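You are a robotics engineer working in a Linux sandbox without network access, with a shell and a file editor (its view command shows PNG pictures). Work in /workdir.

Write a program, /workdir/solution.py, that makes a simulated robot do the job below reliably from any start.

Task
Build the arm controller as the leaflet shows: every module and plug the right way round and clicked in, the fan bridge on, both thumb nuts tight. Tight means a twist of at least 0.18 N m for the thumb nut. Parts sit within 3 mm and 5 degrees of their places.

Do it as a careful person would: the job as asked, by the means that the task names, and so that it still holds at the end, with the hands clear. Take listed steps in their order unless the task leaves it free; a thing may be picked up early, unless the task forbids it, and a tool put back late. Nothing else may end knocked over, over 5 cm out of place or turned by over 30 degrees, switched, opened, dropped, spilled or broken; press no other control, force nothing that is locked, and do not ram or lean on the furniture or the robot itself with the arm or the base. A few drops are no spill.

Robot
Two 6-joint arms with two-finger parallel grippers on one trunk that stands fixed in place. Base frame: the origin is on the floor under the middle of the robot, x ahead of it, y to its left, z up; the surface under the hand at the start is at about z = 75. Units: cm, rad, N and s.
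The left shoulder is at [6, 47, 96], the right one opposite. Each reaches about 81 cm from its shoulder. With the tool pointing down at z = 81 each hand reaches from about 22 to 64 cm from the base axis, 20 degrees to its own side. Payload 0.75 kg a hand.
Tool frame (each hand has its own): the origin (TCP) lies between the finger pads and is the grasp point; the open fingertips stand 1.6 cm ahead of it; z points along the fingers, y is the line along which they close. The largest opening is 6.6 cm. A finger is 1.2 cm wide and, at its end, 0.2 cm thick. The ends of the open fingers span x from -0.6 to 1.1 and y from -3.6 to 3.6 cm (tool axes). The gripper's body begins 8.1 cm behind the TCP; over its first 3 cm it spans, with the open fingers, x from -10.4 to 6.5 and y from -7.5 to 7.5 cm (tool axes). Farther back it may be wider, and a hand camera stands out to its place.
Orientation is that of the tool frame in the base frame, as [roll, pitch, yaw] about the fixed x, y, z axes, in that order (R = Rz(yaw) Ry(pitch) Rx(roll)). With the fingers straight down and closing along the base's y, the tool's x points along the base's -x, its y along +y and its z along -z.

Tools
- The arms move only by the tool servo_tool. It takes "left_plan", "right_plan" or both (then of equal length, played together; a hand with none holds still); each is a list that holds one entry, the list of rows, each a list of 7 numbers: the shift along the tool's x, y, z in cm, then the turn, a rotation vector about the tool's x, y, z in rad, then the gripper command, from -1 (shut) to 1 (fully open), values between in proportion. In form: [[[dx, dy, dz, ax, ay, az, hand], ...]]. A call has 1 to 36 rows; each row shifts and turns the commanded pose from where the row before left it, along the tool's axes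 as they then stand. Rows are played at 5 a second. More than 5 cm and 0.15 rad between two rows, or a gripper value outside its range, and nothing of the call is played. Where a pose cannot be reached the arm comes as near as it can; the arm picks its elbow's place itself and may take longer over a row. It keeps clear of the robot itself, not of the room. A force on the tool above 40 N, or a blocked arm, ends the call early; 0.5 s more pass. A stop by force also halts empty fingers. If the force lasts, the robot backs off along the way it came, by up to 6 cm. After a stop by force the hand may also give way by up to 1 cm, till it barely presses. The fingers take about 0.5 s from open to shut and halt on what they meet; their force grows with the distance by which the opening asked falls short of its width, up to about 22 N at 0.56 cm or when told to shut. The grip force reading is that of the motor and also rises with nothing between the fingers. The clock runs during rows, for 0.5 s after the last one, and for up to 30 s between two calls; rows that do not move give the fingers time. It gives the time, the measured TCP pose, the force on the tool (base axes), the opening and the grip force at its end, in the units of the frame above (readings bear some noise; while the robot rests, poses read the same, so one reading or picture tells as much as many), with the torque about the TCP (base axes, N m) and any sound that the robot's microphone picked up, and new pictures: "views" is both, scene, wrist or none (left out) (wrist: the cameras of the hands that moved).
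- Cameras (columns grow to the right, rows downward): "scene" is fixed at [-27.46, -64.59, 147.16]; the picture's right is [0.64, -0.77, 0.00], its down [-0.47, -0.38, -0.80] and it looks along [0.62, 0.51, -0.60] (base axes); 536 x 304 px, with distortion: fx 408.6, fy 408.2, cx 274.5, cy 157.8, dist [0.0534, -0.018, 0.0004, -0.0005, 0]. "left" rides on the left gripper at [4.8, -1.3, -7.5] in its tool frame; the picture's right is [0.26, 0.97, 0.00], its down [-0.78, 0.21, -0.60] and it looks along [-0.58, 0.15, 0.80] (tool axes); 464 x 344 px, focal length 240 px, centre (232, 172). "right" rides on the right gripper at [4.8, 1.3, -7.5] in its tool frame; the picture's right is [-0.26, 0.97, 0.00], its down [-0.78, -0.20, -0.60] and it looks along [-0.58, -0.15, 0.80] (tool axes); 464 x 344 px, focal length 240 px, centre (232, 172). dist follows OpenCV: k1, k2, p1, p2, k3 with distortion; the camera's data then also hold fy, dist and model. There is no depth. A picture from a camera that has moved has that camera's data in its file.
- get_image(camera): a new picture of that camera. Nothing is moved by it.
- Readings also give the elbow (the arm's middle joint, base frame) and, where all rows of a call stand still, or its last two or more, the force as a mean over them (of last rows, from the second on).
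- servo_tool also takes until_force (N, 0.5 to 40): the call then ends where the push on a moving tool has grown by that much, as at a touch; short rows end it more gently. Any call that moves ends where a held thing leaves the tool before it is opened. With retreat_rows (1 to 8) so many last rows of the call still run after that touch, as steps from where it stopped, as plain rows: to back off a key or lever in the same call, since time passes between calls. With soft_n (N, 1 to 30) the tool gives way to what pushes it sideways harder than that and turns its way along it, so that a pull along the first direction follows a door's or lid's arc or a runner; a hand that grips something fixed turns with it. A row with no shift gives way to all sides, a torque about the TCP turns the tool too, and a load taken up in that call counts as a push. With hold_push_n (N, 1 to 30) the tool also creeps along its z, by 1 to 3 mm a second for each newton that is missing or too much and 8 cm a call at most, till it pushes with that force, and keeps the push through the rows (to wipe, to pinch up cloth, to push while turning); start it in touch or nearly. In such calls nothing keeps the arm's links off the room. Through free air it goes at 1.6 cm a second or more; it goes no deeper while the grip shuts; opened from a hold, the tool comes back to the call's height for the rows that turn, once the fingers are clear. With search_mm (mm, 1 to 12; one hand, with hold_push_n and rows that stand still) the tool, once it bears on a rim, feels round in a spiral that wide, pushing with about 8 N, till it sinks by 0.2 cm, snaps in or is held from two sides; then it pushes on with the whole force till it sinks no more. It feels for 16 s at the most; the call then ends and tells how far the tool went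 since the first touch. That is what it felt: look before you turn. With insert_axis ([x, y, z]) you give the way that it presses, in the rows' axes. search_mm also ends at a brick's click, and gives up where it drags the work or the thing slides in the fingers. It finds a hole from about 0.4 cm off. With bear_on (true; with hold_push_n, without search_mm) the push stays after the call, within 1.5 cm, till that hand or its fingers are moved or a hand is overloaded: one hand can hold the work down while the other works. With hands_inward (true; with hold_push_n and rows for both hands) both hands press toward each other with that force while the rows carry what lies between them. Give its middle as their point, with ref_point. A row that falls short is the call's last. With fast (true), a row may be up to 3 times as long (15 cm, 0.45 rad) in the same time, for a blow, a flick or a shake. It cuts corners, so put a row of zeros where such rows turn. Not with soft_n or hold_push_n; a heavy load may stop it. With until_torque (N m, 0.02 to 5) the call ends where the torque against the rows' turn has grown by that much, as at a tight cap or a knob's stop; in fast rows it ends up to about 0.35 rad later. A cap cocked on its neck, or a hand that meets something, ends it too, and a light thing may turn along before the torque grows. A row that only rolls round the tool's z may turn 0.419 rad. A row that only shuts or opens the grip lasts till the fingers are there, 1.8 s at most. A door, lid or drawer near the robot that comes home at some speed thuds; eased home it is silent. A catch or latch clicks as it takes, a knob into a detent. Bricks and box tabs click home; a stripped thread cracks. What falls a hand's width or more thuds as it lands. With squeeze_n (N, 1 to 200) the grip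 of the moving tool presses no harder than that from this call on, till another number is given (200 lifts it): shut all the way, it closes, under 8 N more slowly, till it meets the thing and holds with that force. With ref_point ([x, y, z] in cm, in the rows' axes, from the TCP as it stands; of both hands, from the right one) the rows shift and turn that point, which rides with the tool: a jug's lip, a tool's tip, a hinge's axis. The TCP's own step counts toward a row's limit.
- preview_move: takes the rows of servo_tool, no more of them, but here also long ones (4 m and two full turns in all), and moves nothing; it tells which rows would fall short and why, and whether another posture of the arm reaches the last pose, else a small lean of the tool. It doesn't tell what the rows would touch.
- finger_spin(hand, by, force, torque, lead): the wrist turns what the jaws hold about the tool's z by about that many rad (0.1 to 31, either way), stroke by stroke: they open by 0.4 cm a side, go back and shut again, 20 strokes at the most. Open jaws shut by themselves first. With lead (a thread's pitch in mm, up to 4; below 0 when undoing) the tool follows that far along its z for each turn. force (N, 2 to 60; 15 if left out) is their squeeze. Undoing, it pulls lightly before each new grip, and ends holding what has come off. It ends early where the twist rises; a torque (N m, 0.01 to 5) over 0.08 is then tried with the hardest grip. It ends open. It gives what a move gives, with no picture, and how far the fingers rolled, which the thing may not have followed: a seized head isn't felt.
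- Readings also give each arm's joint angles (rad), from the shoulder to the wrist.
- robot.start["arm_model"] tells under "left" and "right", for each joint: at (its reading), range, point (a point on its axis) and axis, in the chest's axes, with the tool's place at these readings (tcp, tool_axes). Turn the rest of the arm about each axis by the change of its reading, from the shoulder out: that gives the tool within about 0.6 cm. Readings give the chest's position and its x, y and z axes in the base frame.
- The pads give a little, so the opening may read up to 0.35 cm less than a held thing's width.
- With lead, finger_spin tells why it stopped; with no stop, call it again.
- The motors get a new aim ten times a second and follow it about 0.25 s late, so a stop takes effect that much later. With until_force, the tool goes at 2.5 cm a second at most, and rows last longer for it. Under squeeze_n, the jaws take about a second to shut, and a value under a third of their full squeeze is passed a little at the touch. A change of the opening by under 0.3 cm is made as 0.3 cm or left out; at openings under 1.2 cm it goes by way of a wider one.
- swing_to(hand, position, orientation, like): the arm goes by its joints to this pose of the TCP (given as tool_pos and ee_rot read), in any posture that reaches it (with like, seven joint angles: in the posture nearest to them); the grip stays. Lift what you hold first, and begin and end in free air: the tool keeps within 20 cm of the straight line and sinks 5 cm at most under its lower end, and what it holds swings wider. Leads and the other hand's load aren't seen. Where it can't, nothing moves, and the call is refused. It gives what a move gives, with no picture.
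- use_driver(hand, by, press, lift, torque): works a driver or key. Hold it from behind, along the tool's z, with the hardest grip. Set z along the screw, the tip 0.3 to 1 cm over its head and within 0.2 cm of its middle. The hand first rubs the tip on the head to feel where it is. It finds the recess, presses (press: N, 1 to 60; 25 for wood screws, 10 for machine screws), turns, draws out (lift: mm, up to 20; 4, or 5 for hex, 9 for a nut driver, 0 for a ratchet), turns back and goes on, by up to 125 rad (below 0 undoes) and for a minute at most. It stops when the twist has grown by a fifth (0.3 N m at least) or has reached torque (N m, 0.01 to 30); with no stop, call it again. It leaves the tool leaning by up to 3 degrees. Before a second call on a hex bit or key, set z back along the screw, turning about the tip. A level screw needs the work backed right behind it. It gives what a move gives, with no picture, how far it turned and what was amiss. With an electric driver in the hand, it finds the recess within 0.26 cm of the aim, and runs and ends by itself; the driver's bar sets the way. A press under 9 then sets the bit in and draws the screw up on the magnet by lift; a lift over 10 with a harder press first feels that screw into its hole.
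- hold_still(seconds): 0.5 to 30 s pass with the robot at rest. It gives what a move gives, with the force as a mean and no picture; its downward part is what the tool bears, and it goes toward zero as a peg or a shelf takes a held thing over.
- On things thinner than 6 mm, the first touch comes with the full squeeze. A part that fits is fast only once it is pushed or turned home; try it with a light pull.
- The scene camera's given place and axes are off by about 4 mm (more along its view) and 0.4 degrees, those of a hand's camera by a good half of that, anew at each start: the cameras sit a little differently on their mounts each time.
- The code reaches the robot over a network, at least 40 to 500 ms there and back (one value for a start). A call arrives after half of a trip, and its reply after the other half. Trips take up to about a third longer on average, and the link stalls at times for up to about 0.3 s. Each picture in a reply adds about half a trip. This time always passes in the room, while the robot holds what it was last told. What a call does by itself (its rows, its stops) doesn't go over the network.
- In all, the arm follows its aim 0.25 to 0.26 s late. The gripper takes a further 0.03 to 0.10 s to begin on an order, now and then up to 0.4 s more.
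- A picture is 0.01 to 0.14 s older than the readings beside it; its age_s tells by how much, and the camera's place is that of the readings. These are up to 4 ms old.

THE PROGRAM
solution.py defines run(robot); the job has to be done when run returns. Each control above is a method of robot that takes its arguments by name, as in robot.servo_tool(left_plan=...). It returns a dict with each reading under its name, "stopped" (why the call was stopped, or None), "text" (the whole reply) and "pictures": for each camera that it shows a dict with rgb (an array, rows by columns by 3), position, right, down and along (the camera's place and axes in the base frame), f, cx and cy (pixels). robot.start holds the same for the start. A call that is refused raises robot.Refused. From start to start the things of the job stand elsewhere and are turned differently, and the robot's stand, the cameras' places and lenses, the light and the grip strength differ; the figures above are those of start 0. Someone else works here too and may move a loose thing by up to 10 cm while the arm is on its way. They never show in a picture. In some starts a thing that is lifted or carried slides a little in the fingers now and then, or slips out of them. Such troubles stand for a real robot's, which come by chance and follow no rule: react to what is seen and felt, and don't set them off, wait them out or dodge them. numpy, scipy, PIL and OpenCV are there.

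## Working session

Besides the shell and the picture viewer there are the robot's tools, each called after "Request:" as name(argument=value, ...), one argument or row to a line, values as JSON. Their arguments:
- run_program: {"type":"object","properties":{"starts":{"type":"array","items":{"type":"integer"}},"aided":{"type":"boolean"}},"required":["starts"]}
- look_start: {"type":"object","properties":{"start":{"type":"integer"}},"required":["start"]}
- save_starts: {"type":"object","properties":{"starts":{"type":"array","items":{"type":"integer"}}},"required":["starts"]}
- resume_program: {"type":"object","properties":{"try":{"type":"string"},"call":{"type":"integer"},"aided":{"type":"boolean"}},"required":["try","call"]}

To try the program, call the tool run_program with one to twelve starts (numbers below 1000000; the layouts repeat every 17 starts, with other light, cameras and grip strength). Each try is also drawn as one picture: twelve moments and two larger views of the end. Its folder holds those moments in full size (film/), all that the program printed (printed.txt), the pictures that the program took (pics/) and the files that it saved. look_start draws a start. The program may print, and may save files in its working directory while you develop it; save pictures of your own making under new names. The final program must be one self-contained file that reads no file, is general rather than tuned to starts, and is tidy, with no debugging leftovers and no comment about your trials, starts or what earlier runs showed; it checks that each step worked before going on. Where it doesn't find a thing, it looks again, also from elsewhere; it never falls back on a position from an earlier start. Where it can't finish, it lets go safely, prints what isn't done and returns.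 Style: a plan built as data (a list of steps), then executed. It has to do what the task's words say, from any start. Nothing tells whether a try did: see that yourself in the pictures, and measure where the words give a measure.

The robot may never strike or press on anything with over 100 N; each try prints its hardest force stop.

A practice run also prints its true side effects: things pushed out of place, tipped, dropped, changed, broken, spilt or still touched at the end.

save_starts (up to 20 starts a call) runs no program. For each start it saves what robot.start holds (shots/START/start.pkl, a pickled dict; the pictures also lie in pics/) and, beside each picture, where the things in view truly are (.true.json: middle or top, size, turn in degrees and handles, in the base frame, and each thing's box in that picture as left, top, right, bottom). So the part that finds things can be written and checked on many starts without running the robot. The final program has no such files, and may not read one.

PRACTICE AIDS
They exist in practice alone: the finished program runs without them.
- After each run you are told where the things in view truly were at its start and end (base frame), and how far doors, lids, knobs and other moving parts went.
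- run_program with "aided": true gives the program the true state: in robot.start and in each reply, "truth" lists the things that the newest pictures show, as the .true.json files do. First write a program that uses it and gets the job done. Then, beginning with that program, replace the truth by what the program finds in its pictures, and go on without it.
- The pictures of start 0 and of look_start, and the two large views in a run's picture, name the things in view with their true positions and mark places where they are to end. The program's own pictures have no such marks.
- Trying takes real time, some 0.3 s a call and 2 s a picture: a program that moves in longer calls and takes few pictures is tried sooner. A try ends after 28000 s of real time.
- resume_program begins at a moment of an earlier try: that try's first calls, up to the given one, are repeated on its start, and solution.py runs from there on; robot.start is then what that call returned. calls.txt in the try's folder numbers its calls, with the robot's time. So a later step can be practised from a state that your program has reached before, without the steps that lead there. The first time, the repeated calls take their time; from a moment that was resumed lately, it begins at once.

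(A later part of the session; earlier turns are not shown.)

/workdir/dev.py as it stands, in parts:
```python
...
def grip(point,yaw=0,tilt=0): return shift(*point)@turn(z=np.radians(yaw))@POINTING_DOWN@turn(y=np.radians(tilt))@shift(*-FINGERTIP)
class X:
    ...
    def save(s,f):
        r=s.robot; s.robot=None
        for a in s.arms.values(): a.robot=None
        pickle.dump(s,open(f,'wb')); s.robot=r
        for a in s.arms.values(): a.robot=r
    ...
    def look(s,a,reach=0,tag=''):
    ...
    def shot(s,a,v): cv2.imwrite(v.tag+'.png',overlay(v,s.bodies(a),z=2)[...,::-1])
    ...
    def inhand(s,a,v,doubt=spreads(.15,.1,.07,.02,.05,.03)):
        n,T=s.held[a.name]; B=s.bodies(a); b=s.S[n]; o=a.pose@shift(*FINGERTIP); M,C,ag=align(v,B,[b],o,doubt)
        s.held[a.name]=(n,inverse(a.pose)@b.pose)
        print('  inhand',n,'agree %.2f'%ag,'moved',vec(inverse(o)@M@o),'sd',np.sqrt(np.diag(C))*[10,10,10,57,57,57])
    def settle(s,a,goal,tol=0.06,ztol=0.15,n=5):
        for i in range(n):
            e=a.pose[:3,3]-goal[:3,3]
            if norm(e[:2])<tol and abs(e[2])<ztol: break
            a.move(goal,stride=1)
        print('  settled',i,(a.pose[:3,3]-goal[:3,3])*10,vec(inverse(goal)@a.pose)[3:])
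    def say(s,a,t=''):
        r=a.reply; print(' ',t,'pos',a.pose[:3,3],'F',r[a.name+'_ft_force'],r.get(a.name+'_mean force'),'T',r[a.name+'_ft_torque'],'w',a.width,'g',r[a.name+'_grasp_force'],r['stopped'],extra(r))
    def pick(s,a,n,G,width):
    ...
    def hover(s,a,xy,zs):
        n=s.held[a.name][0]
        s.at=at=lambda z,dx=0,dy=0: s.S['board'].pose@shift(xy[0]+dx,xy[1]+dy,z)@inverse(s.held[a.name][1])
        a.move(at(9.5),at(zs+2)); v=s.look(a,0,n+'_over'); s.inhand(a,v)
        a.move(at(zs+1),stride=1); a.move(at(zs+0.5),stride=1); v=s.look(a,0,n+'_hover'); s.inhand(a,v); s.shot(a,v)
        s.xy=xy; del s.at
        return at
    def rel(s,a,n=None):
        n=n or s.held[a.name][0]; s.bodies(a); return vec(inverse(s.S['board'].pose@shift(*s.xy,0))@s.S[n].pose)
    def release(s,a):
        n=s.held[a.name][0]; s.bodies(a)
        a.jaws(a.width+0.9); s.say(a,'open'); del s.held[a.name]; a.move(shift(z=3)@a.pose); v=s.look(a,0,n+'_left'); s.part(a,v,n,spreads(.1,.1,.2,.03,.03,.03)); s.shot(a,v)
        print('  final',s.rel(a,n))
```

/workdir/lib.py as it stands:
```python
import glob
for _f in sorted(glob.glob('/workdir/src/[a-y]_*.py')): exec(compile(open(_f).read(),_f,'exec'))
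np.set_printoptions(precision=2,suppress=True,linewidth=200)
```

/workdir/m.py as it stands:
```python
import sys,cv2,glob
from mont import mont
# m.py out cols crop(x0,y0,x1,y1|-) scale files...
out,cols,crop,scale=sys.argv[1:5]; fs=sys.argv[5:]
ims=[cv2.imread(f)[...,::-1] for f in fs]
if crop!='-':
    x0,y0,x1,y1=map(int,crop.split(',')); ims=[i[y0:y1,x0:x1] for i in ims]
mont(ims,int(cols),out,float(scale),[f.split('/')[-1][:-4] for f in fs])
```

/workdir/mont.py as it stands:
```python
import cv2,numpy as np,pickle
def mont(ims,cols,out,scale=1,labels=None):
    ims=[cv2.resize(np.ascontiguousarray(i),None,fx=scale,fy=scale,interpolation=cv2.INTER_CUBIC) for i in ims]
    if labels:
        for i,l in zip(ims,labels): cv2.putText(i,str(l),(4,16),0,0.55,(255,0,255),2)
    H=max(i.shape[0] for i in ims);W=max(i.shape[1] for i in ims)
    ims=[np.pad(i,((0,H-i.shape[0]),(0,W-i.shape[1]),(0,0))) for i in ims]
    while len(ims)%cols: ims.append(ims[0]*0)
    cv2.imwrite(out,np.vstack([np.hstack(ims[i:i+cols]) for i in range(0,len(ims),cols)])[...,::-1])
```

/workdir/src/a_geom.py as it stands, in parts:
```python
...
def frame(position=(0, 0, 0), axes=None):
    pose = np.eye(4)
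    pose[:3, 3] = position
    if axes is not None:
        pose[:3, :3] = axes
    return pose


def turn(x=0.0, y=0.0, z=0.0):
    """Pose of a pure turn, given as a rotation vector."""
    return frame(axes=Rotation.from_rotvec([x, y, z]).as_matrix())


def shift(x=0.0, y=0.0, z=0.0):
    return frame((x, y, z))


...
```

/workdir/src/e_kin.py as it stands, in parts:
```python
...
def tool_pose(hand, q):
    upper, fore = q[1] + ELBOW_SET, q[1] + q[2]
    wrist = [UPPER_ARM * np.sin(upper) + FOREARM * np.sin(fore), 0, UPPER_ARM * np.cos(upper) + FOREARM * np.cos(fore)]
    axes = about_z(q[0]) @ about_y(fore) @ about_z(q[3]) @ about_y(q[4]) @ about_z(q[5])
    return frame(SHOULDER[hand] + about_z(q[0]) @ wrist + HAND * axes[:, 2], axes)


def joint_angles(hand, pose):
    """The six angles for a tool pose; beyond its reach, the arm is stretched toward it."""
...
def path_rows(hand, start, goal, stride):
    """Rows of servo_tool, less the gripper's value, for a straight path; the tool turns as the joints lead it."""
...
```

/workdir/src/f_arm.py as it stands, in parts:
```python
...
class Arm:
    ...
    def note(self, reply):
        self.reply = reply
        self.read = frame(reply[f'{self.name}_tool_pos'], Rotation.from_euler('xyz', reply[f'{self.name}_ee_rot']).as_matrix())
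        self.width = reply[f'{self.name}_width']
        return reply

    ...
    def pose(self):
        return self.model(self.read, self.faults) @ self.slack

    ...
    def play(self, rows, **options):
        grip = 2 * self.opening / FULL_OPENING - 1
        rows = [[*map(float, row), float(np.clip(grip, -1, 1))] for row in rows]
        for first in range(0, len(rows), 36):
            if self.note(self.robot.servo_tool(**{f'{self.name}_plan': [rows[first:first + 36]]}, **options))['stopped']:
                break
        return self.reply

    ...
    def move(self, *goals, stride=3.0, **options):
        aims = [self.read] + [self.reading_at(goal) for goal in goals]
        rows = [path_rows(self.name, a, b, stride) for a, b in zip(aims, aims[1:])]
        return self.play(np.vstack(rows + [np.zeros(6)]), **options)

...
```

View /workdir/v/a.png

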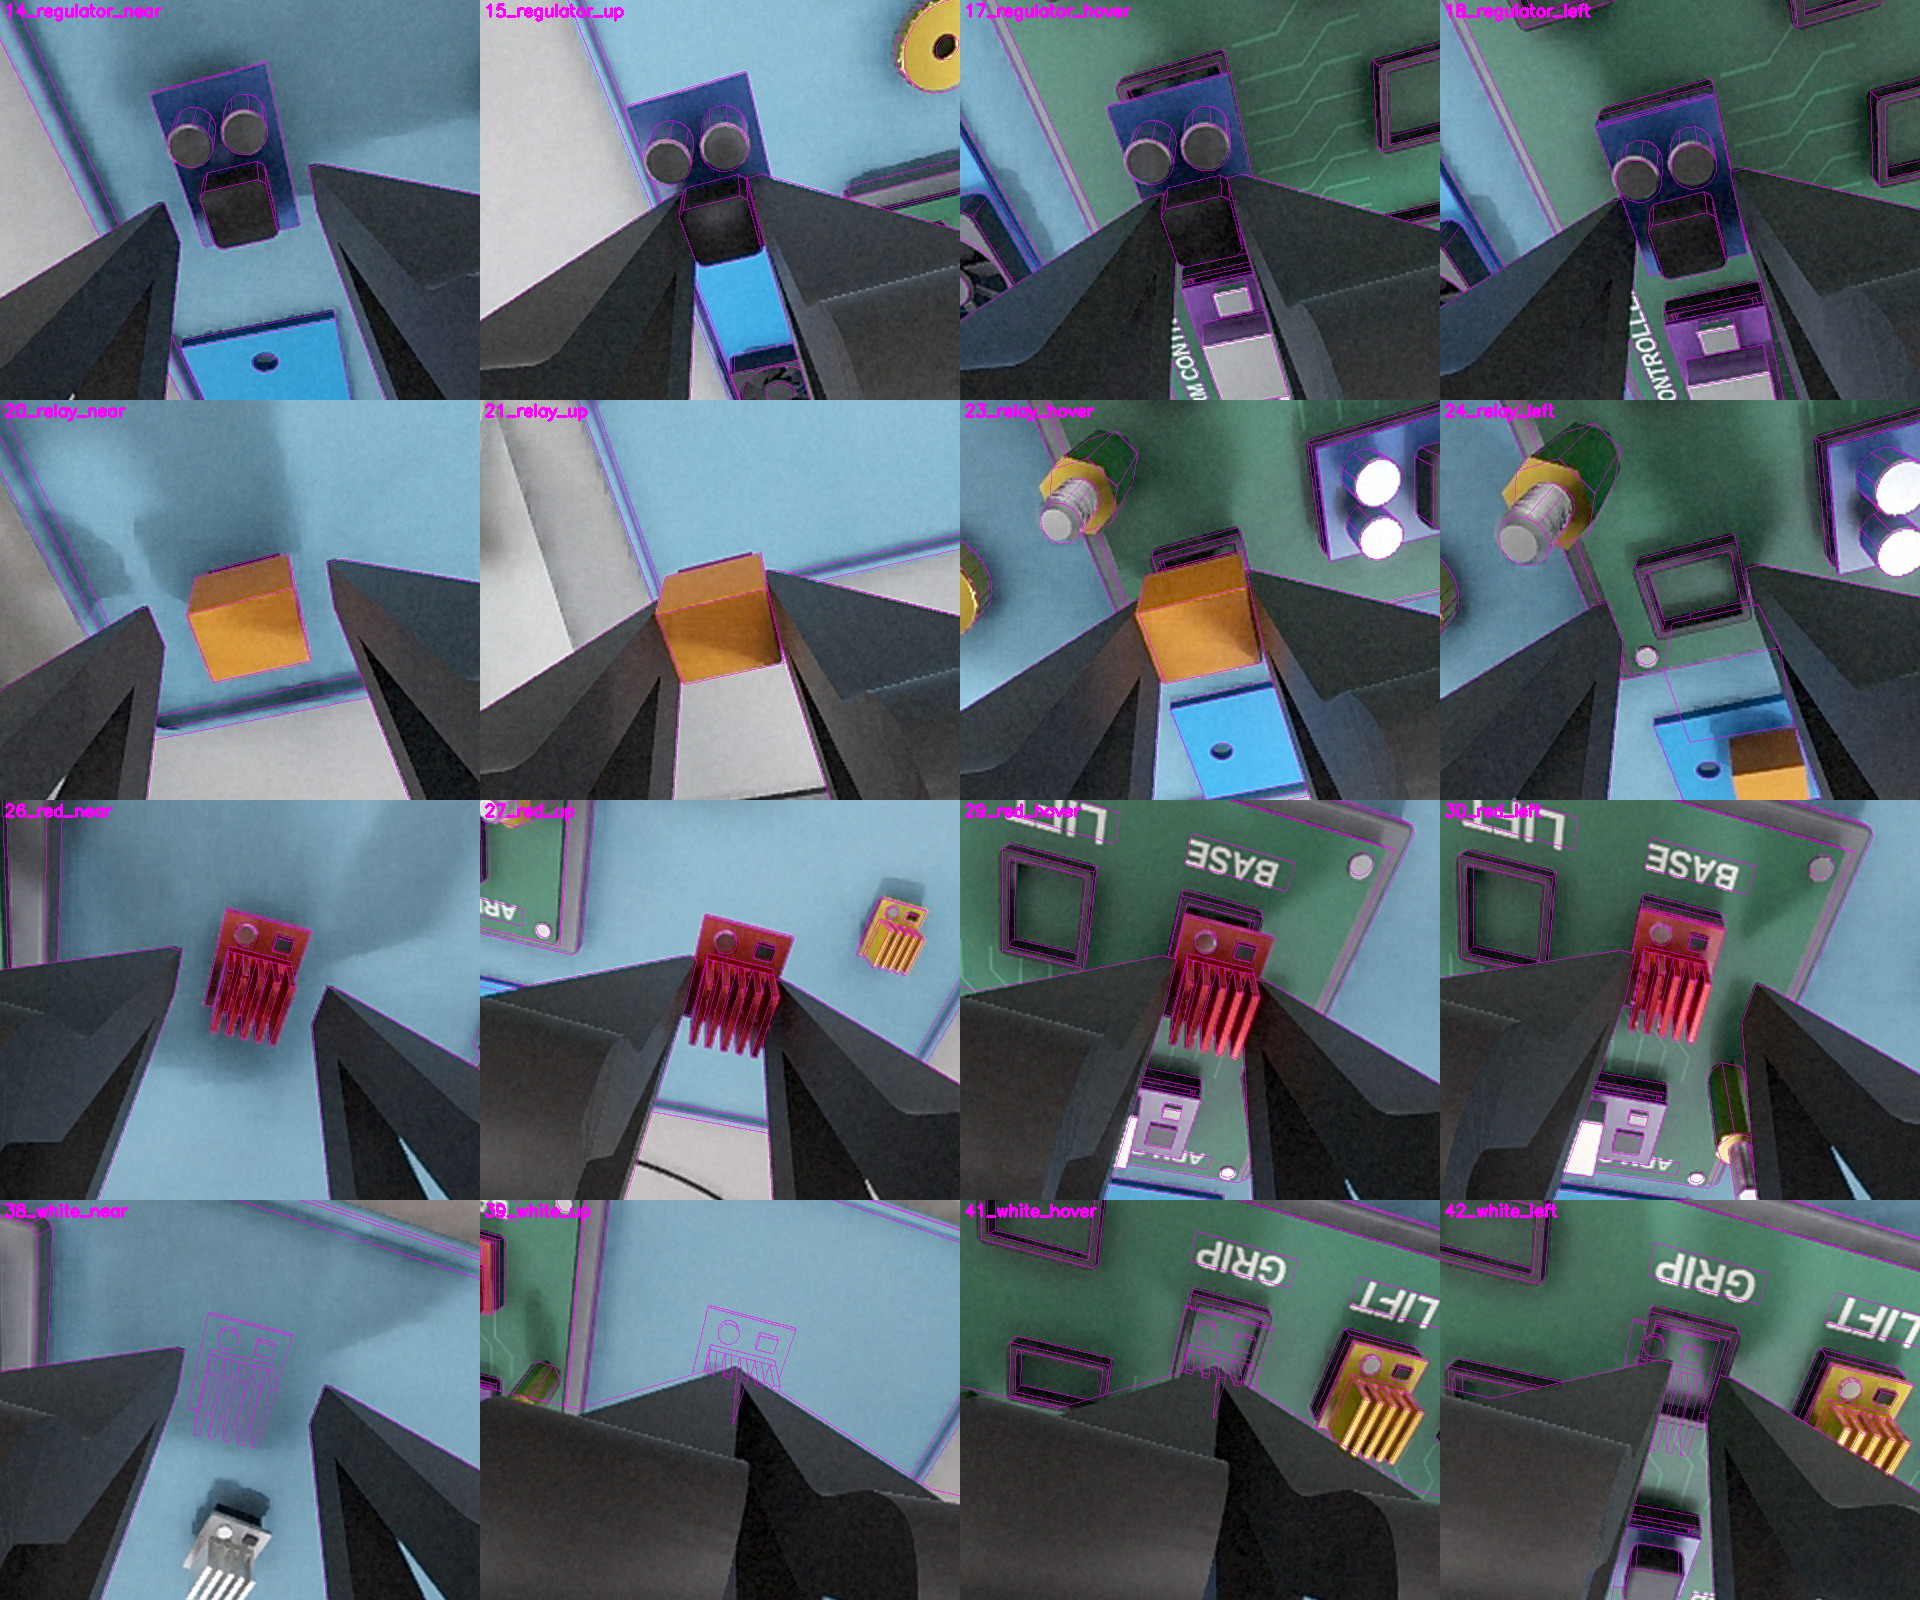

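```bash
cd /workdir && cat > solution.py <<'E'
import sys; sys.path.insert(0,'/workdir')
from dev import *
def run(robot):
    x=X(robot,32.7,5); L,R=x.arms['left'],x.arms['right']; S=x.S
    park={'left':frame((24,30,102))@POINTING_DOWN,'right':frame((22,-22,103))@POINTING_DOWN}
    L.move(park['left'])
    for p,yaw,tilt in [((30,2,92),0,0),((31,0,87),60,0),((32,2,88),0,-15)]:
        R.move(grip(p,yaw,tilt)); v=x.look(R,50,'board')
    R.move(park['right'])
    for p,yaw,tilt in [((30,7,92),0,0),((31,9,87),-60,0),((33,7,88),0,-20)]:
        L.move(grip(p,yaw,tilt)); v=x.look(L,50,'board')
    a=L; x.pick(a,'bridge',grip((0,0,0.65),0),4.0); at=x.hover(a,(0.83,0),STUD_TOP)
    x.save('/workdir/state_bridge.pkl'); print('saved at',a.reply['time_s'])
    x.settle(a,at(STUD_TOP+0.3),0.06,0.15)
    for z in (5.9,5.6,5.2,4.8,4.5):
        a.move(at(z),stride=0.3); x.say(a,x.rel(a))
    v=x.look(a,0,'bridge_down'); x.inhand(a,v); x.shot(a,v); print(x.rel(a))
    x.release(a); x.seated.append('bridge'); S['bridge'].pose=S['board'].pose@shift(*x.xy,POST_TOP)
    a.move(shift(z=8)@a.pose,park['left'])
    a=R; x.pick(a,'nut',grip((0,0,0.45),45),2.6); at=x.hover(a,STUDS['second stud'],STUD_TOP)
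    x.save('/workdir/state_nut.pkl'); print('saved at',a.reply['time_s'])
    x.settle(a,at(STUD_TOP+0.3),0.06,0.15)
    for z in (6.0,5.8,5.6,5.4):
        a.move(at(z),stride=0.3); x.say(a,x.rel(a))
        if a.reply['right_ft_force'][2]>6: break
    v=x.look(a,0,'nut_down'); x.inhand(a,v); x.shot(a,v); print(x.rel(a))
    x.save('/workdir/state_nut2.pkl'); print('saved at',a.reply['time_s'])
    for k in range(3):
        r=a.note(robot.finger_spin(hand='right',by=6.3,force=15,torque=0.22,lead=1.0)); x.say(a,x.rel(a)); print(r['time_s'],[k for k in r if not k.startswith(('left_','right_'))])
        v=x.look(a,0,'nut_spun'); x.shot(a,v)
E
```

```text
(no output)
```

Request:
run_program(
  starts=[105],
)

```text
start 105: the program ran to its end; ended at 143 s after 79 calls; force stops 0; side effects: none; picture: runs/009_start105/film.png
truly, at the start (base frame, cm): fan bridge middle [43.2, 5.0, 76.2], turned -90.0 degrees; processor module middle [41.5, 23.0, 76.3], turned -90.0 degrees; regulator module middle [42.5, -9.0, 76.4], turned -90.0 degrees; relay middle [42.5, -16.0, 76.6], turned -90.0 degrees; driver module middle [35.0, 18.5, 76.5], turned -90.0 degrees; driver module middle [35.0, 25.5, 76.5], turned -90.0 degrees; driver module middle [28.5, 18.5, 76.5], turned -90.0 degrees; terminal plug middle [28.0, -8.5, 76.5], turned -90.0 degrees; terminal plug middle [28.0, -15.5, 76.5], turned -90.0 degrees; thumb nut middle [35.2, -8.5, 76.1], turned -90.0 degrees; thumb nut middle [35.2, -15.5, 76.1], turned -90.0 degrees; controller board middle [32.7, 5.0, 78.4], turned -90.0 degrees; antistatic work tray middle [35.5, 5.0, 75.5], turned -90.0 degrees; motor power cord middle [56.3, 24.2, 75.8]; barrel power plug middle [57.0,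 4.7, 76.1], turned -124.0 degrees; controller leaflet middle [43.9, -44.9, 88.3], turned -99.0 degrees
truly, at the end (base frame, cm): fan bridge middle [33.7, 5.1, 80.9], turned -90.0 degrees; processor module middle [41.5, 23.0, 76.3], turned -90.0 degrees; regulator module middle [42.5, -9.0, 76.4], turned -90.0 degrees; relay middle [42.5, -16.0, 76.6], turned -90.0 degrees; driver module middle [35.0, 18.5, 76.5], turned -90.0 degrees; driver module middle [35.0, 25.5, 76.5], turned -90.0 degrees; driver module middle [28.5, 18.5, 76.5], turned -90.0 degrees; terminal plug middle [28.0, -8.5, 76.5], turned -90.0 degrees; terminal plug middle [28.0, -15.5, 76.5], turned -90.0 degrees; thumb nut middle [35.4, -3.0, 80.8], turned 136.0 degrees; thumb nut middle [35.2, -15.5, 76.1], turned -90.0 degrees; controller board middle [32.7, 5.0, 78.4], turned -90.0 degrees; antistatic work tray middle [35.5, 5.0, 75.5], turned -90.0 degrees; barrel power plug middle [57.0, 4.7, 76.1], turned -124.0 degrees; taped wire joint middle [59.1, -0.4, 75.5], turned -104.0 degrees; barrel power jack middle [59.6, 2.9, 76.0], turned -124.0 degrees
truly, parts that move: bench power switch turns from -10 (shut) to 10 (open) degrees: 10 at the start, 10 to 10 on the way, 10 at the end
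6 1.05]
look right nut_hover agree 0.51 corr [-0.    0.39  0.59 -0.   -0.13 -0.04] sd [0.14 0.15 0.25 0.13 0.13 0.07]
  inhand nut agree 0.67 moved [ 0.04 -0.02 -0.01  0.05  0.43  0.23] sd [0.33 0.2  0.44 0.94 1.02 1.28]
saved at 94.9
  settled 4 [-0.1   0.21 -2.36] [ 0.06  0.06 -0.18]
  [-0.21 -0.03 60.85 -0.12  0.04  0.07] pos [33.8  -2.6  83.32] F [2.1, 3.9, -2.7] None T [0.09, -0.07, 0.02] w 2.43 g 29.9 None []
  [-0.08  0.19 61.04 -0.04 -0.04  0.06] pos [33.81 -2.58 83.34] F [2.7, 4.6, -1.7] None T [-0.12, 0.03, 0.01] w 2.43 g 29.6 None []
  [ 0.95  1.32 60.56  0.36 -0.37 -0.17] pos [33.9  -2.49 83.3 ] F [2.3, 3.4, -0.7] None T [-0.1, 0.03, 0.0] w 2.43 g 30.6 None []
  [ 1.06  1.7  59.76  0.85 -0.11 -0.11] pos [33.92 -2.46 83.22] F [-0.2, 0.4, 5.8] None T [-0.16, 0.05, -0.01] w 2.43 g 29.4 None []
look right nut_down agree 0.51 corr [ 0.07  0.33  0.26 -0.01 -0.26  0.02] sd [0.12 0.13 0.24 0.12 0.12 0.07]
  inhand nut agree 0.63 moved [ 0.13 -0.02 -0.06  0.1   0.22  0.15] sd [0.34 0.21 0.45 0.96 1.06 1.3 ]
[ 0.9   1.57 59.9   0.74 -0.13 -0.3 ]
saved at 107.3
  [ 6.15 -2.67 64.23  1.69 -1.01 39.83] pos [34.21 -2.79 83.67] F [-1.1, -1.7, 0.5] [-1.48, -2.29, 0.56] T [0.0, -0.04, 0.01] w 0.0 g 13.1 the grip shut on nothing ['fingers rolled: 2.443', 'strokes: 2', 'stopped: the grip shut on nothing']
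136.2 ['stopped', 'text', 'time_s', 'chest position', 'chest axes', 'fingers rolled', 'strokes', 'pictures']
look right nut_spun agree 0.53 corr [ 0.66 -0.34 -0.12 -0.16 -0.08  0.05] sd [0.18 0.19 0.26 0.15 0.15 0.07]
  [ 6.61 -3.28 64.42  1.64 -0.81 39.81] pos [34.26 -2.85 83.69] F [-1.5, -1.8, 0.6] [-1.27, -1.8, 0.39] T [-0.04, -0.03, -0.03] w 0.0 g 13.2 the jaws are shut, and hold nothing ['fingers rolled: 0.0', 'strokes: 0', 'stopped: the jaws are shut, and hold nothing']
139.3 ['stopped', 'text', 'time_s', 'chest position', 'chest axes', 'fingers rolled', 'strokes', 'pictures']
look right nut_spun agree 0.53 corr [ 0.41 -0.29 -0.02 -0.13 -0.09  0.04] sd [0.18 0.19 0.25 0.15 0.14 0.07]
  [ 6.81 -3.21 64.14  1.7  -0.8  39.8 ] pos [34.28 -2.85 83.66] F [-1.8, -0.8, -0.2] [-0.96, -1.49, 0.57] T [0.0, -0.01, -0.01] w 0.0 g 13.2 the jaws are shut, and hold nothing ['fingers rolled: 0.0', 'strokes: 0', 'stopped: the jaws are shut, and hold nothing']
142.4 ['stopped', 'text', 'time_s', 'chest position', 'chest axes', 'fingers rolled', 'strokes', 'pictures']
look right nut_spun agree 0.54 corr [ 0.35 -0.15 -0.15 -0.1  -0.08  0.01] sd [0.18 0.18 0.26 0.14 0.14 0.07]
```

```bash
cd /workdir; cut -c1-400 runs/009_start105/printed.txt | sed 's/  */ /g' | sed 's/ sd \[.*//'; python m.py v/a.png 4 - 0.55 runs/009_start105/*_{bridge,nut}_*.png
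```

```text
look right board agree 0.73 corr [-2.14 -5.71 0.55 1.11 1.29 2.05]
look right board agree 0.65 corr [-1.09 -0.78 0.8 -0.03 -0.02 0.04]
look right board agree 0.73 corr [-0.7 0.56 -0.16 -0.25 0.22 0.09]
look left board agree 0.75 corr [-0.72 -0.35 0.26 -0.36 -0.94 1.72]
look left board agree 0.75 corr [-0.19 -0.01 0.58 0.11 -0.08 -0.08]
look left board agree 0.73 corr [-0.31 0. -0.26 -0.03 -0.17 0. ]
== pick bridge
look left bridge_above agree 0.28 corr [ 0.61 -0.44 0.49 -0.03 0.06 0.13]
 part bridge agree 0.80 moved [ 0.11 -0.76 0.75 -0.15 -0. -0.01]
look left bridge_near agree 0.12 corr [ 1.16 0.96 2.2 -0.06 0.08 0.1 ]
 part bridge agree 0.77 moved [ 0.26 0.1 -0.09 -0.01 -0.05 -0.08]
 settled 1 [ 0.05 -0.25 0.69] [ 0.02 0.06 -0.26]
 shut pos [43.68 4.82 77.69] F [-4.3, 4.4, 2.3] [-2.99, 3.23, 1.76] T [-0.01, -0.09, 0.04] w 3.89 g 29.8 None []
 in hand vs plan [-0.02 0.28 -0.7 0.02 -0.06 -0.26] [-0.99 1.24 -0.68 0.13 0.17 -0.26]
look left bridge_up agree 0.32 corr [ 0.47 1.67 0.94 -0.02 0.1 0.15]
 inhand bridge agree 0.66 moved [-0.36 -1.04 -0.08 0.2 -0.76 -0.11]
 in hand vs plan [-0.54 0.17 -0.62 -0.07 -0.6 -0.16]
look left bridge_over agree 0.66 corr [ 0.22 0.04 -0.36 0.03 0.07 -0.19]
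 inhand bridge agree 0.67 moved [ 0.13 -0.06 -0.08 -0.07 -0.1 -0.02]
look left bridge_hover agree 0.63 corr [-0.04 0.01 -0.41 0.08 -0.04 -0.08]
 inhand bridge agree 0.73 moved [ 0.14 -0.04 -0.04 0.01 0.43 0.05]
saved at 45.7
 settled 4 [-1.35 1. -2.29] [-0.3 0.33 -0.35]
 [-1.01 0.38 60.42 0.01 0.1 0.06] pos [33.88 5.03 83.64] F [0.5, -0.5, 1.4] None T [0.11, 0.11, -0.03] w 3.89 g 30.2 None []
 [-0.48 -0.39 59.02 -0.16 -0.02 -0.06] pos [33.93 4.96 83.5 ] F [-2.0, 2.4, 1.0] None T [0.05, 0.07, 0.01] w 3.89 g 30.3 None []
 [ 0.65 -0.46 54.02 -0.28 -0.13 -0.07] pos [34.04 4.96 83. ] F [-0.3, 0.7, 1.8] None T [0.17, 0.08, 0.04] w 3.89 g 30.5 None []
 [ 0.11 0.39 47.42 -0.11 -0.01 -0.02] pos [33.99 5.04 82.34] F [-1.0, 1.5, 4.1] None T [-0.13, 0.09, -0.06] w 3.89 g 29.8 None []
 [ 0.74 -0.39 46.92 -0.28 -0.12 -0.08] pos [34.04 4.96 82.29] F [-0.9, 1.2, 8.4] None T [0.02, 0.08, 0.01] w 3.89 g 30.3 None []
look left bridge_down agree 0.62 corr [-0.08 -0.08 -0.2 0.07 -0.09 -0.04]
 inhand bridge agree 0.76 moved [ 0.05 -0.02 -0.01 0.02 0.32 -0.02]
[ 0.76 -0.53 46.95 -0.32 0.12 -0.08]
 open pos [34.06 4.94 82.29] F [0.3, -1.2, -0.8] [0.79, -1.17, 0.53] T [0.07, 0.09, 0.0] w 4.78 g 0.0 None []
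look left bridge_left agree 0.59 corr [-0.28 -0.14 -0.34 -0.02 -0.09 -0.03]
 part bridge agree 0.78 moved [-0.06 0.9 0.29 0.03 -0.32 0.11]
 final [ 0.78 0.37 47.23 -0.29 -0.2 0.04]
== pick nut
look right nut_above agree 0.53 corr [-0.51 -0.26 -0.01 0.17 -0.02 0.02]
 part nut agree 0.73 moved [-0.22 -0.42 0.19 -0. -0.01 1.17]
look right nut_near agree 0.34 corr [-0.09 0.32 -0.07 0.02 -0.13 0.02]
 part nut agree 0.66 moved [-0.12 -0.02 0.13 -0. -0.01 1.16]
 settled 4 [-0.01 0.02 -0.95] [0. 0.15 0.11]
 shut pos [35.28 -8.19 77.3 ] F [-0.3, -0.1, -0.4] [0.0, -0.74, -0.32] T [-0.11, 0.07, 0.0] w 2.43 g 29.9 None []
 in hand vs plan [ 0.04 0.01 0.94 0.11 -0.1 0.11] [ 1.13 -1.02 0.86 0.11 0.07 0.23]
look right nut_up agree 0.65 corr [ 0.58 0.5 0.12 0.02 -0.14 0.06]
 inhand nut agree 0.66 moved [ 0.17 1.54 -0.05 0.68 -0.3 -0.04]
 in hand vs plan [-0.04 -0.07 0.93 -0.16 -0.62 0.27]
look right nut_over agree 0.61 corr [ 0.87 -0.03 0.07 -0.26 -0.12 -0.04]
 inhand nut agree 0.73 moved [ 0.01 0.14 -0.17 0.41 -0.24 -0.38]
look right nut_hover agree 0.51 corr [-0. 0.39 0.59 -0. -0.13 -0.04]
 inhand nut agree 0.67 moved [ 0.04 -0.02 -0.01 0.05 0.43 0.23]
saved at 94.9
 settled 4 [-0.1 0.21 -2.36] [ 0.06 0.06 -0.18]
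 [-0.21 -0.03 60.85 -0.12 0.04 0.07] pos [33.8 -2.6 83.32] F [2.1, 3.9, -2.7] None T [0.09, -0.07, 0.02] w 2.43 g 29.9 None []
 [-0.08 0.19 61.04 -0.04 -0.04 0.06] pos [33.81 -2.58 83.34] F [2.7, 4.6, -1.7] None T [-0.12, 0.03, 0.01] w 2.43 g 29.6 None []
 [ 0.95 1.32 60.56 0.36 -0.37 -0.17] pos [33.9 -2.49 83.3 ] F [2.3, 3.4, -0.7] None T [-0.1, 0.03, 0.0] w 2.43 g 30.6 None []
 [ 1.06 1.7 59.76 0.85 -0.11 -0.11] pos [33.92 -2.46 83.22] F [-0.2, 0.4, 5.8] None T [-0.16, 0.05, -0.01] w 2.43 g 29.4 None []
look right nut_down agree 0.51 corr [ 0.07 0.33 0.26 -0.01 -0.26 0.02]
 inhand nut agree 0.63 moved [ 0.13 -0.02 -0.06 0.1 0.22 0.15]
[ 0.9 1.57 59.9 0.74 -0.13 -0.3 ]
saved at 107.3
 [ 6.15 -2.67 64.23 1.69 -1.01 39.83] pos [34.21 -2.79 83.67] F [-1.1, -1.7, 0.5] [-1.48, -2.29, 0.56] T [0.0, -0.04, 0.01] w 0.0 g 13.1 the grip shut on nothing ['fingers rolled: 2.443', 'strokes: 2', 'stopped: the grip shut on nothing']
136.2 ['stopped', 'text', 'time_s', 'chest position', 'chest axes', 'fingers rolled', 'strokes', 'pictures']
look right nut_spun agree 0.53 corr [ 0.66 -0.34 -0.12 -0.16 -0.08 0.05]
 [ 6.61 -3.28 64.42 1.64 -0.81 39.81] pos [34.26 -2.85 83.69] F [-1.5, -1.8, 0.6] [-1.27, -1.8, 0.39] T [-0.04, -0.03, -0.03] w 0.0 g 13.2 the jaws are shut, and hold nothing ['fingers rolled: 0.0', 'strokes: 0', 'stopped: the jaws are shut, and hold nothing']
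139.3 ['stopped', 'text', 'time_s', 'chest position', 'chest axes', 'fingers rolled', 'strokes', 'pictures']
look right nut_spun agree 0.53 corr [ 0.41 -0.29 -0.02 -0.13 -0.09 0.04]
 [ 6.81 -3.21 64.14 1.7 -0.8 39.8 ] pos [34.28 -2.85 83.66] F [-1.8, -0.8, -0.2] [-0.96, -1.49, 0.57] T [0.0, -0.01, -0.01] w 0.0 g 13.2 the jaws are shut, and hold nothing ['fingers rolled: 0.0', 'strokes: 0', 'stopped: the jaws are shut, and hold nothing']
142.4 ['stopped', 'text', 'time_s', 'chest position', 'chest axes', 'fingers rolled', 'strokes', 'pictures']
look right nut_spun agree 0.54 corr [ 0.35 -0.15 -0.15 -0.1 -0.08 0.01]
```

View /workdir/v/a.png

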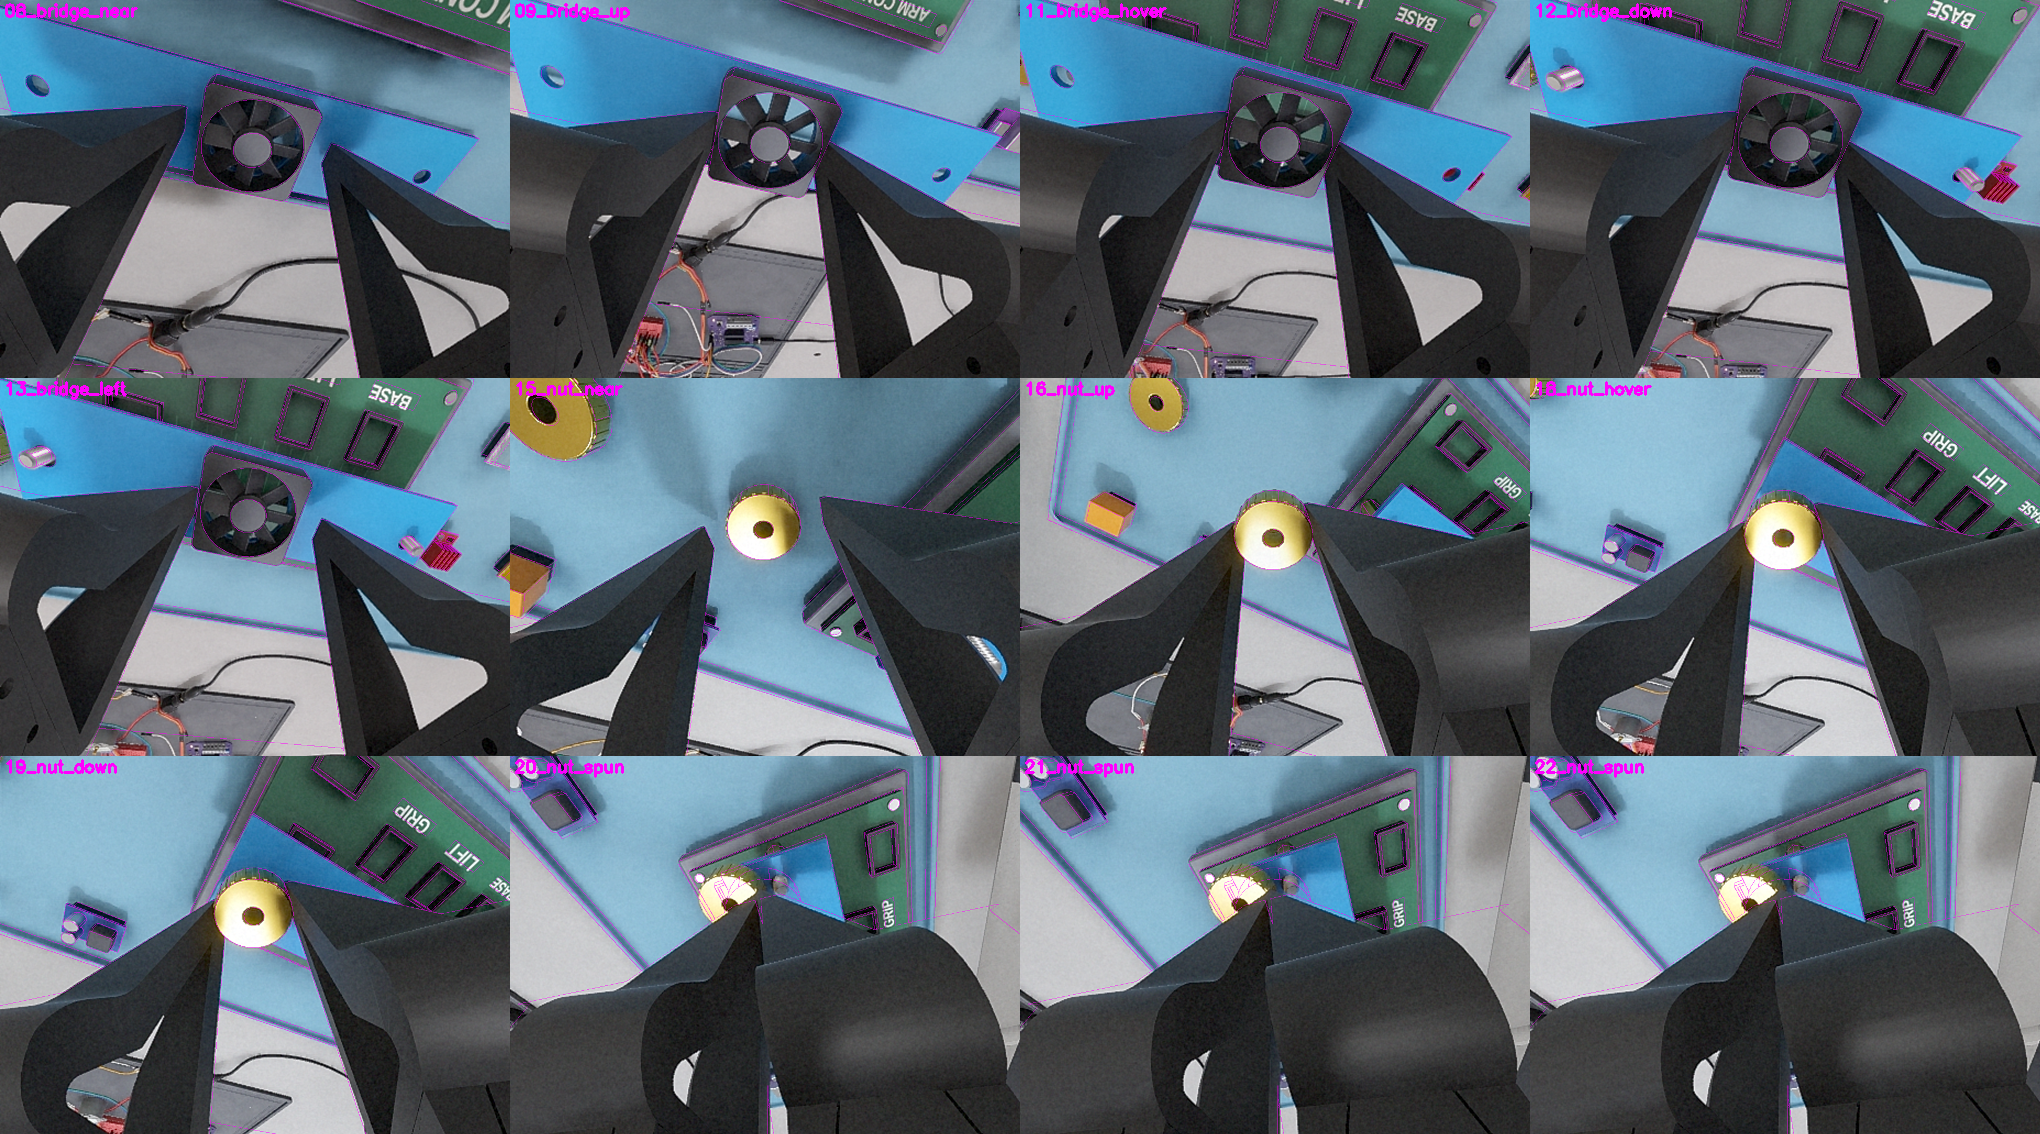

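```bash
cd /workdir && cat > solution.py <<'E'
import sys; sys.path.insert(0,'/workdir')
from dev import *
from scipy.optimize import least_squares
def run(robot):
    A={h:Arm(robot,h) for h in ('left','right')}; rng=np.random.default_rng(2); res={}
    def frozen(a,p):
        q=joint_angles(a.name,a.read); f=lambda d: tool_pose(a.name,q+np.r_[d,0,0,0])
        return f(least_squares(lambda d:f(d)[:3,3]-p,np.zeros(3)).x)
    def go(a,*aims,stride=1.0,still=1):
        aims=[a.read]+list(aims)
        a.play(np.vstack([path_rows(a.name,p,q,stride) for p,q in zip(aims,aims[1:])]+[np.zeros((still,6))]))
    for h,c,park in (('left',[33,10,88],[24,30,102]),('left',[42,4,88],[24,30,102]),('right',[35,-3,88],[22,-22,103])):
      a=A[h]; o=A['left' if h=='right' else 'right']
      o.move(frame([22,-25,103] if o.name=='right' else [24,30,102])@POINTING_DOWN)
      for trial in range(6):
        for mode in ('plain','frozen','stroke','fstroke'):
            goal=shift(*(c+rng.normal(size=3)*[1,1,0]))@turn(z=rng.normal()*0.2)@POINTING_DOWN
            go(a,shift(rng.normal()*2,rng.normal()*2,6)@goal,stride=3); go(a,shift(z=1.5)@goal,stride=2); go(a,goal)
            E=[]; err=lambda g:(a.read[:3,3]-g[:3,3])*10
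            E.append(err(goal))
            for k in range(4):
                if mode=='plain': go(a,goal)
                elif mode=='frozen': go(a,frozen(a,goal[:3,3]))
                else:
                    g=goal if mode=='stroke' else frozen(a,goal[:3,3])
                    dq=np.array([0.015,-0.05,0,0.025 if mode=='stroke' else 0,0,0]); q=joint_angles(h,g)
                    up=tool_pose(h,joint_angles(h,shift(z=2.5)@g)+dq*[1,0,0,1,0,0]) if mode=='stroke' else tool_pose(h,np.r_[joint_angles(h,shift(z=2.5)@g)[:3]+[0.012,0,0],q[3:]])
                    go(a,up,up,g)
                E.append(err(goal))
            g=shift(z=-0.5)@a.read; fr=trial%2
            go(a,frozen(a,g[:3,3]) if fr else g,stride=0.25); E.append(err(g))
            res.setdefault((h,c[0],mode),[]).append(np.array(E)); print(h,c[0],mode,fr,*[np.round(e,1) for e in E])
    pickle.dump(res,open('res.pkl','wb'))
E
```

```text
(no output)
```

Request:
run_program(
  starts=[105],
)

```text
start 105: the program ran to its end; ended at 983 s after 579 calls; force stops 0; side effects: none; picture: runs/010_start105/film.png
truly, at the start (base frame, cm): fan bridge middle [43.2, 5.0, 76.2], turned -90.0 degrees; processor module middle [41.5, 23.0, 76.3], turned -90.0 degrees; regulator module middle [42.5, -9.0, 76.4], turned -90.0 degrees; relay middle [42.5, -16.0, 76.6], turned -90.0 degrees; driver module middle [35.0, 18.5, 76.5], turned -90.0 degrees; driver module middle [35.0, 25.5, 76.5], turned -90.0 degrees; driver module middle [28.5, 18.5, 76.5], turned -90.0 degrees; terminal plug middle [28.0, -8.5, 76.5], turned -90.0 degrees; terminal plug middle [28.0, -15.5, 76.5], turned -90.0 degrees; thumb nut middle [35.2, -8.5, 76.1], turned -90.0 degrees; thumb nut middle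 [35.2, -15.5, 76.1], turned -90.0 degrees; controller board middle [32.7, 5.0, 78.4], turned -90.0 degrees; antistatic work tray middle [35.5, 5.0, 75.5], turned -90.0 degrees; motor power cord middle [56.3, 24.2, 75.8]; barrel power plug middle [57.0, 4.7, 76.1], turned -124.0 degrees; controller leaflet middle [43.9, -44.9, 88.3], turned -99.0 degrees
truly, at the end (base frame, cm): fan bridge middle [43.2, 5.0, 76.2], turned -90.0 degrees; processor module middle [41.5, 23.0, 76.3], turned -90.0 degrees; regulator module middle [42.5, -9.0, 76.4], turned -90.0 degrees; relay middle [42.5, -16.0, 76.6], turned -90.0 degrees; driver module middle [35.0, 18.5, 76.5], turned -90.0 degrees; driver module middle [35.0, 25.5, 76.5], turned -90.0 degrees; driver module middle [28.5, 18.5, 76.5], turned -90.0 degrees; terminal plug middle [28.0, -8.5, 76.5], turned -90.0 degrees; terminal plug middle [28.0, -15.5, 76.5], turned -90.0 degrees; thumb nut middle [35.2, -8.5, 76.1], turned -90.0 degrees; thumb nut middle [35.2, -15.5, 76.1], turned -90.0 degrees; controller board middle [32.7, 5.0, 78.4], turned -90.0 degrees; antistatic work tray middle [35.5, 5.0, 75.5], turned -90.0 degrees; barrel power plug middle [57.0, 4.7, 76.1], turned -124.0 degrees; taped wire joint middle [59.1, -0.4, 75.5], turned -104.0 degrees; barrel power jack middle [59.6, 2.9, 76.0], turned -124.0 degrees
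truly, parts that move: bench power switch turns from -10 (shut) to 10 (open) degrees: 10 at the start, 10 to 10 on the way, 10 at the end
 7.3] [-1.9 -0.5 -0.7] [1.1 0.3 0.5] [-0.3  0.  -0.1]
right 35 fstroke 0 [-0.8  0.7  2.9] [-0.6  1.2  6.6] [0.3 0.4 4.2] [-1.3  0.5  1.3] [ 1.7  1.5 -0.3] [-0.5 -1.2  0. ]
right 35 plain 1 [ 1.4  1.3 -0.6] [ 1.5  1.3 -0.6] [ 0.  -0.9 -7.8] [-1.  -2.  -5.3] [ 0.  -1.1 -2.6] [1.2 2.2 6.2]
right 35 frozen 1 [2.  1.4 2.8] [-1.2  0.4 -1. ] [-1.8  0.  -1.7] [-0.3 -0.3 -0.5] [-0.1  0.  -0.7] [-0.1 -0.4  1.8]
right 35 stroke 1 [ 1.5 -1.1  6.8] [-0.7  3.6  9.9] [-1.6 -0.3 -0.1] [ 1.8  0.9 -0.5] [-0.1 -2.7 -4.9] [1.1 0.2 4.7]
right 35 fstroke 1 [ 0.3  2.8 10.2] [ 0.4 -1.4  4.7] [ 1.2  1.5 -0.3] [ 1.   0.4 -1.1] [-0.5 -0.2 -1.7] [ 0.1 -0.9  1.8]
right 35 plain 0 [ 0.1 -0.9  0.1] [ 0.  -0.9  0.4] [-0.8 -0.5  1.1] [-0.6  1.   3.5] [-0.8  1.6  4.6] [1.2 1.7 4.3]
right 35 frozen 0 [0.7 1.3 6.6] [-1.   0.7  4.7] [-0.3 -0.8 -0.3] [-0.1 -0.6 -0.6] [ 0.8  0.9 -0.1] [0.9 1.2 3.8]
right 35 stroke 0 [ 1.1 -0.4  0.7] [-3.   0.8 -0.1] [0.3 1.1 0.2] [-0.6 -0.9 -2.5] [-0.9 -0.6 -4.6] [1.7 0.2 3.3]
right 35 fstroke 0 [1.6 0.7 4.4] [-1.1  5.   0.6] [-0.9 -0.5 -4.9] [-0.1 -0.1  1.1] [-0.5  0.1 -0.2] [ 0.3 -0.5  1. ]
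right 35 plain 1 [-0.6  0.5  6.3] [ 0.2 -0.1  5.8] [ 0.4 -0.6  0.1] [ 0.4 -0.5 -0.2] [ 1.7  1.1 -0.4] [-0.1 -0.6  0.4]
right 35 frozen 1 [-1.2  1.2  8.3] [-1.1  0.6 -0.3] [-1.   0.4 -0.7] [-1.3 -0.8 -2.8] [ 0.6 -1.2 -1.3] [1.  1.3 4.4]
right 35 stroke 1 [0.1 1.4 6.4] [1.2 1.  8.3] [-1.2 -0.2  0.3] [0.5 0.9 0.4] [ 0.5 -0.8 -0.6] [-0.1  0.1  0.2]
right 35 fstroke 1 [0.4 1.2 6.7] [-0.5  1.   0.5] [ 0.7 -0.7 -0.9] [-1.2 -0.6 -1.8] [ 0.2  0.3 -0.4] [-0.1 -0.6 -0.1]
right 35 plain 0 [ 1.5  2.3 10.8] [-1.5  0.3 -0.7] [-0.8 -0.3 -1.9] [ 0.5 -1.5 -1.7] [ 0.8 -1.  -1.8] [0.9 1.4 4. ]
right 35 frozen 0 [2.7 1.5 4.8] [ 1.3 -0.1 -0.9] [ 0.7 -0.3 -1.2] [-0.3  0.  -1.3] [-0.7 -1.  -3.2] [0.2 0.6 3.4]
right 35 stroke 0 [-0.7  1.2  9.1] [-0.5  1.8  6.5] [ 0.1 -0.5 -0.3] [ 1.2 -0.6  0.7] [-1.   0.4 -0.4] [ 1.1 -0.8 -0.1]
right 35 fstroke 0 [-0.6  1.1  2.1] [-1.4  4.2  1.4] [ 1.4 -0.8 -0.4] [-0.8 -0.4 -0.2] [1.1 0.7 1. ] [-0.2 -0.6  1.3]
right 35 plain 1 [-0.5  0.6  3.2] [-1.6 -1.  -3.7] [-1.7  0.1 -3.7] [-0.7 -0.3 -2.5] [-0.2 -0.3 -2.3] [1.3 1.6 4.5]
right 35 frozen 1 [1.4 0.1 0.4] [ 0.8 -0.7 -2.5] [ 0.1 -0.8 -2.9] [-1.7 -1.1 -2.4] [-1.9  0.  -1.9] [0.7 1.2 5.9]
right 35 stroke 1 [1.6 2.2 4.1] [0.1 0.8 0.2] [-0.4 -0.  -1.4] [-0.4 -0.3 -2.2] [-0.4 -1.3 -2.9] [ 1.2 -0.2  4.4]
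right 35 fstroke 1 [ 0.5  1.8 11.8] [0.4 0.3 0.7] [ 0.2  0.2 -0.8] [ 0.1  0.5 -0.5] [-0.  -0.3 -2.2] [-0.3 -1.   1.4]
```

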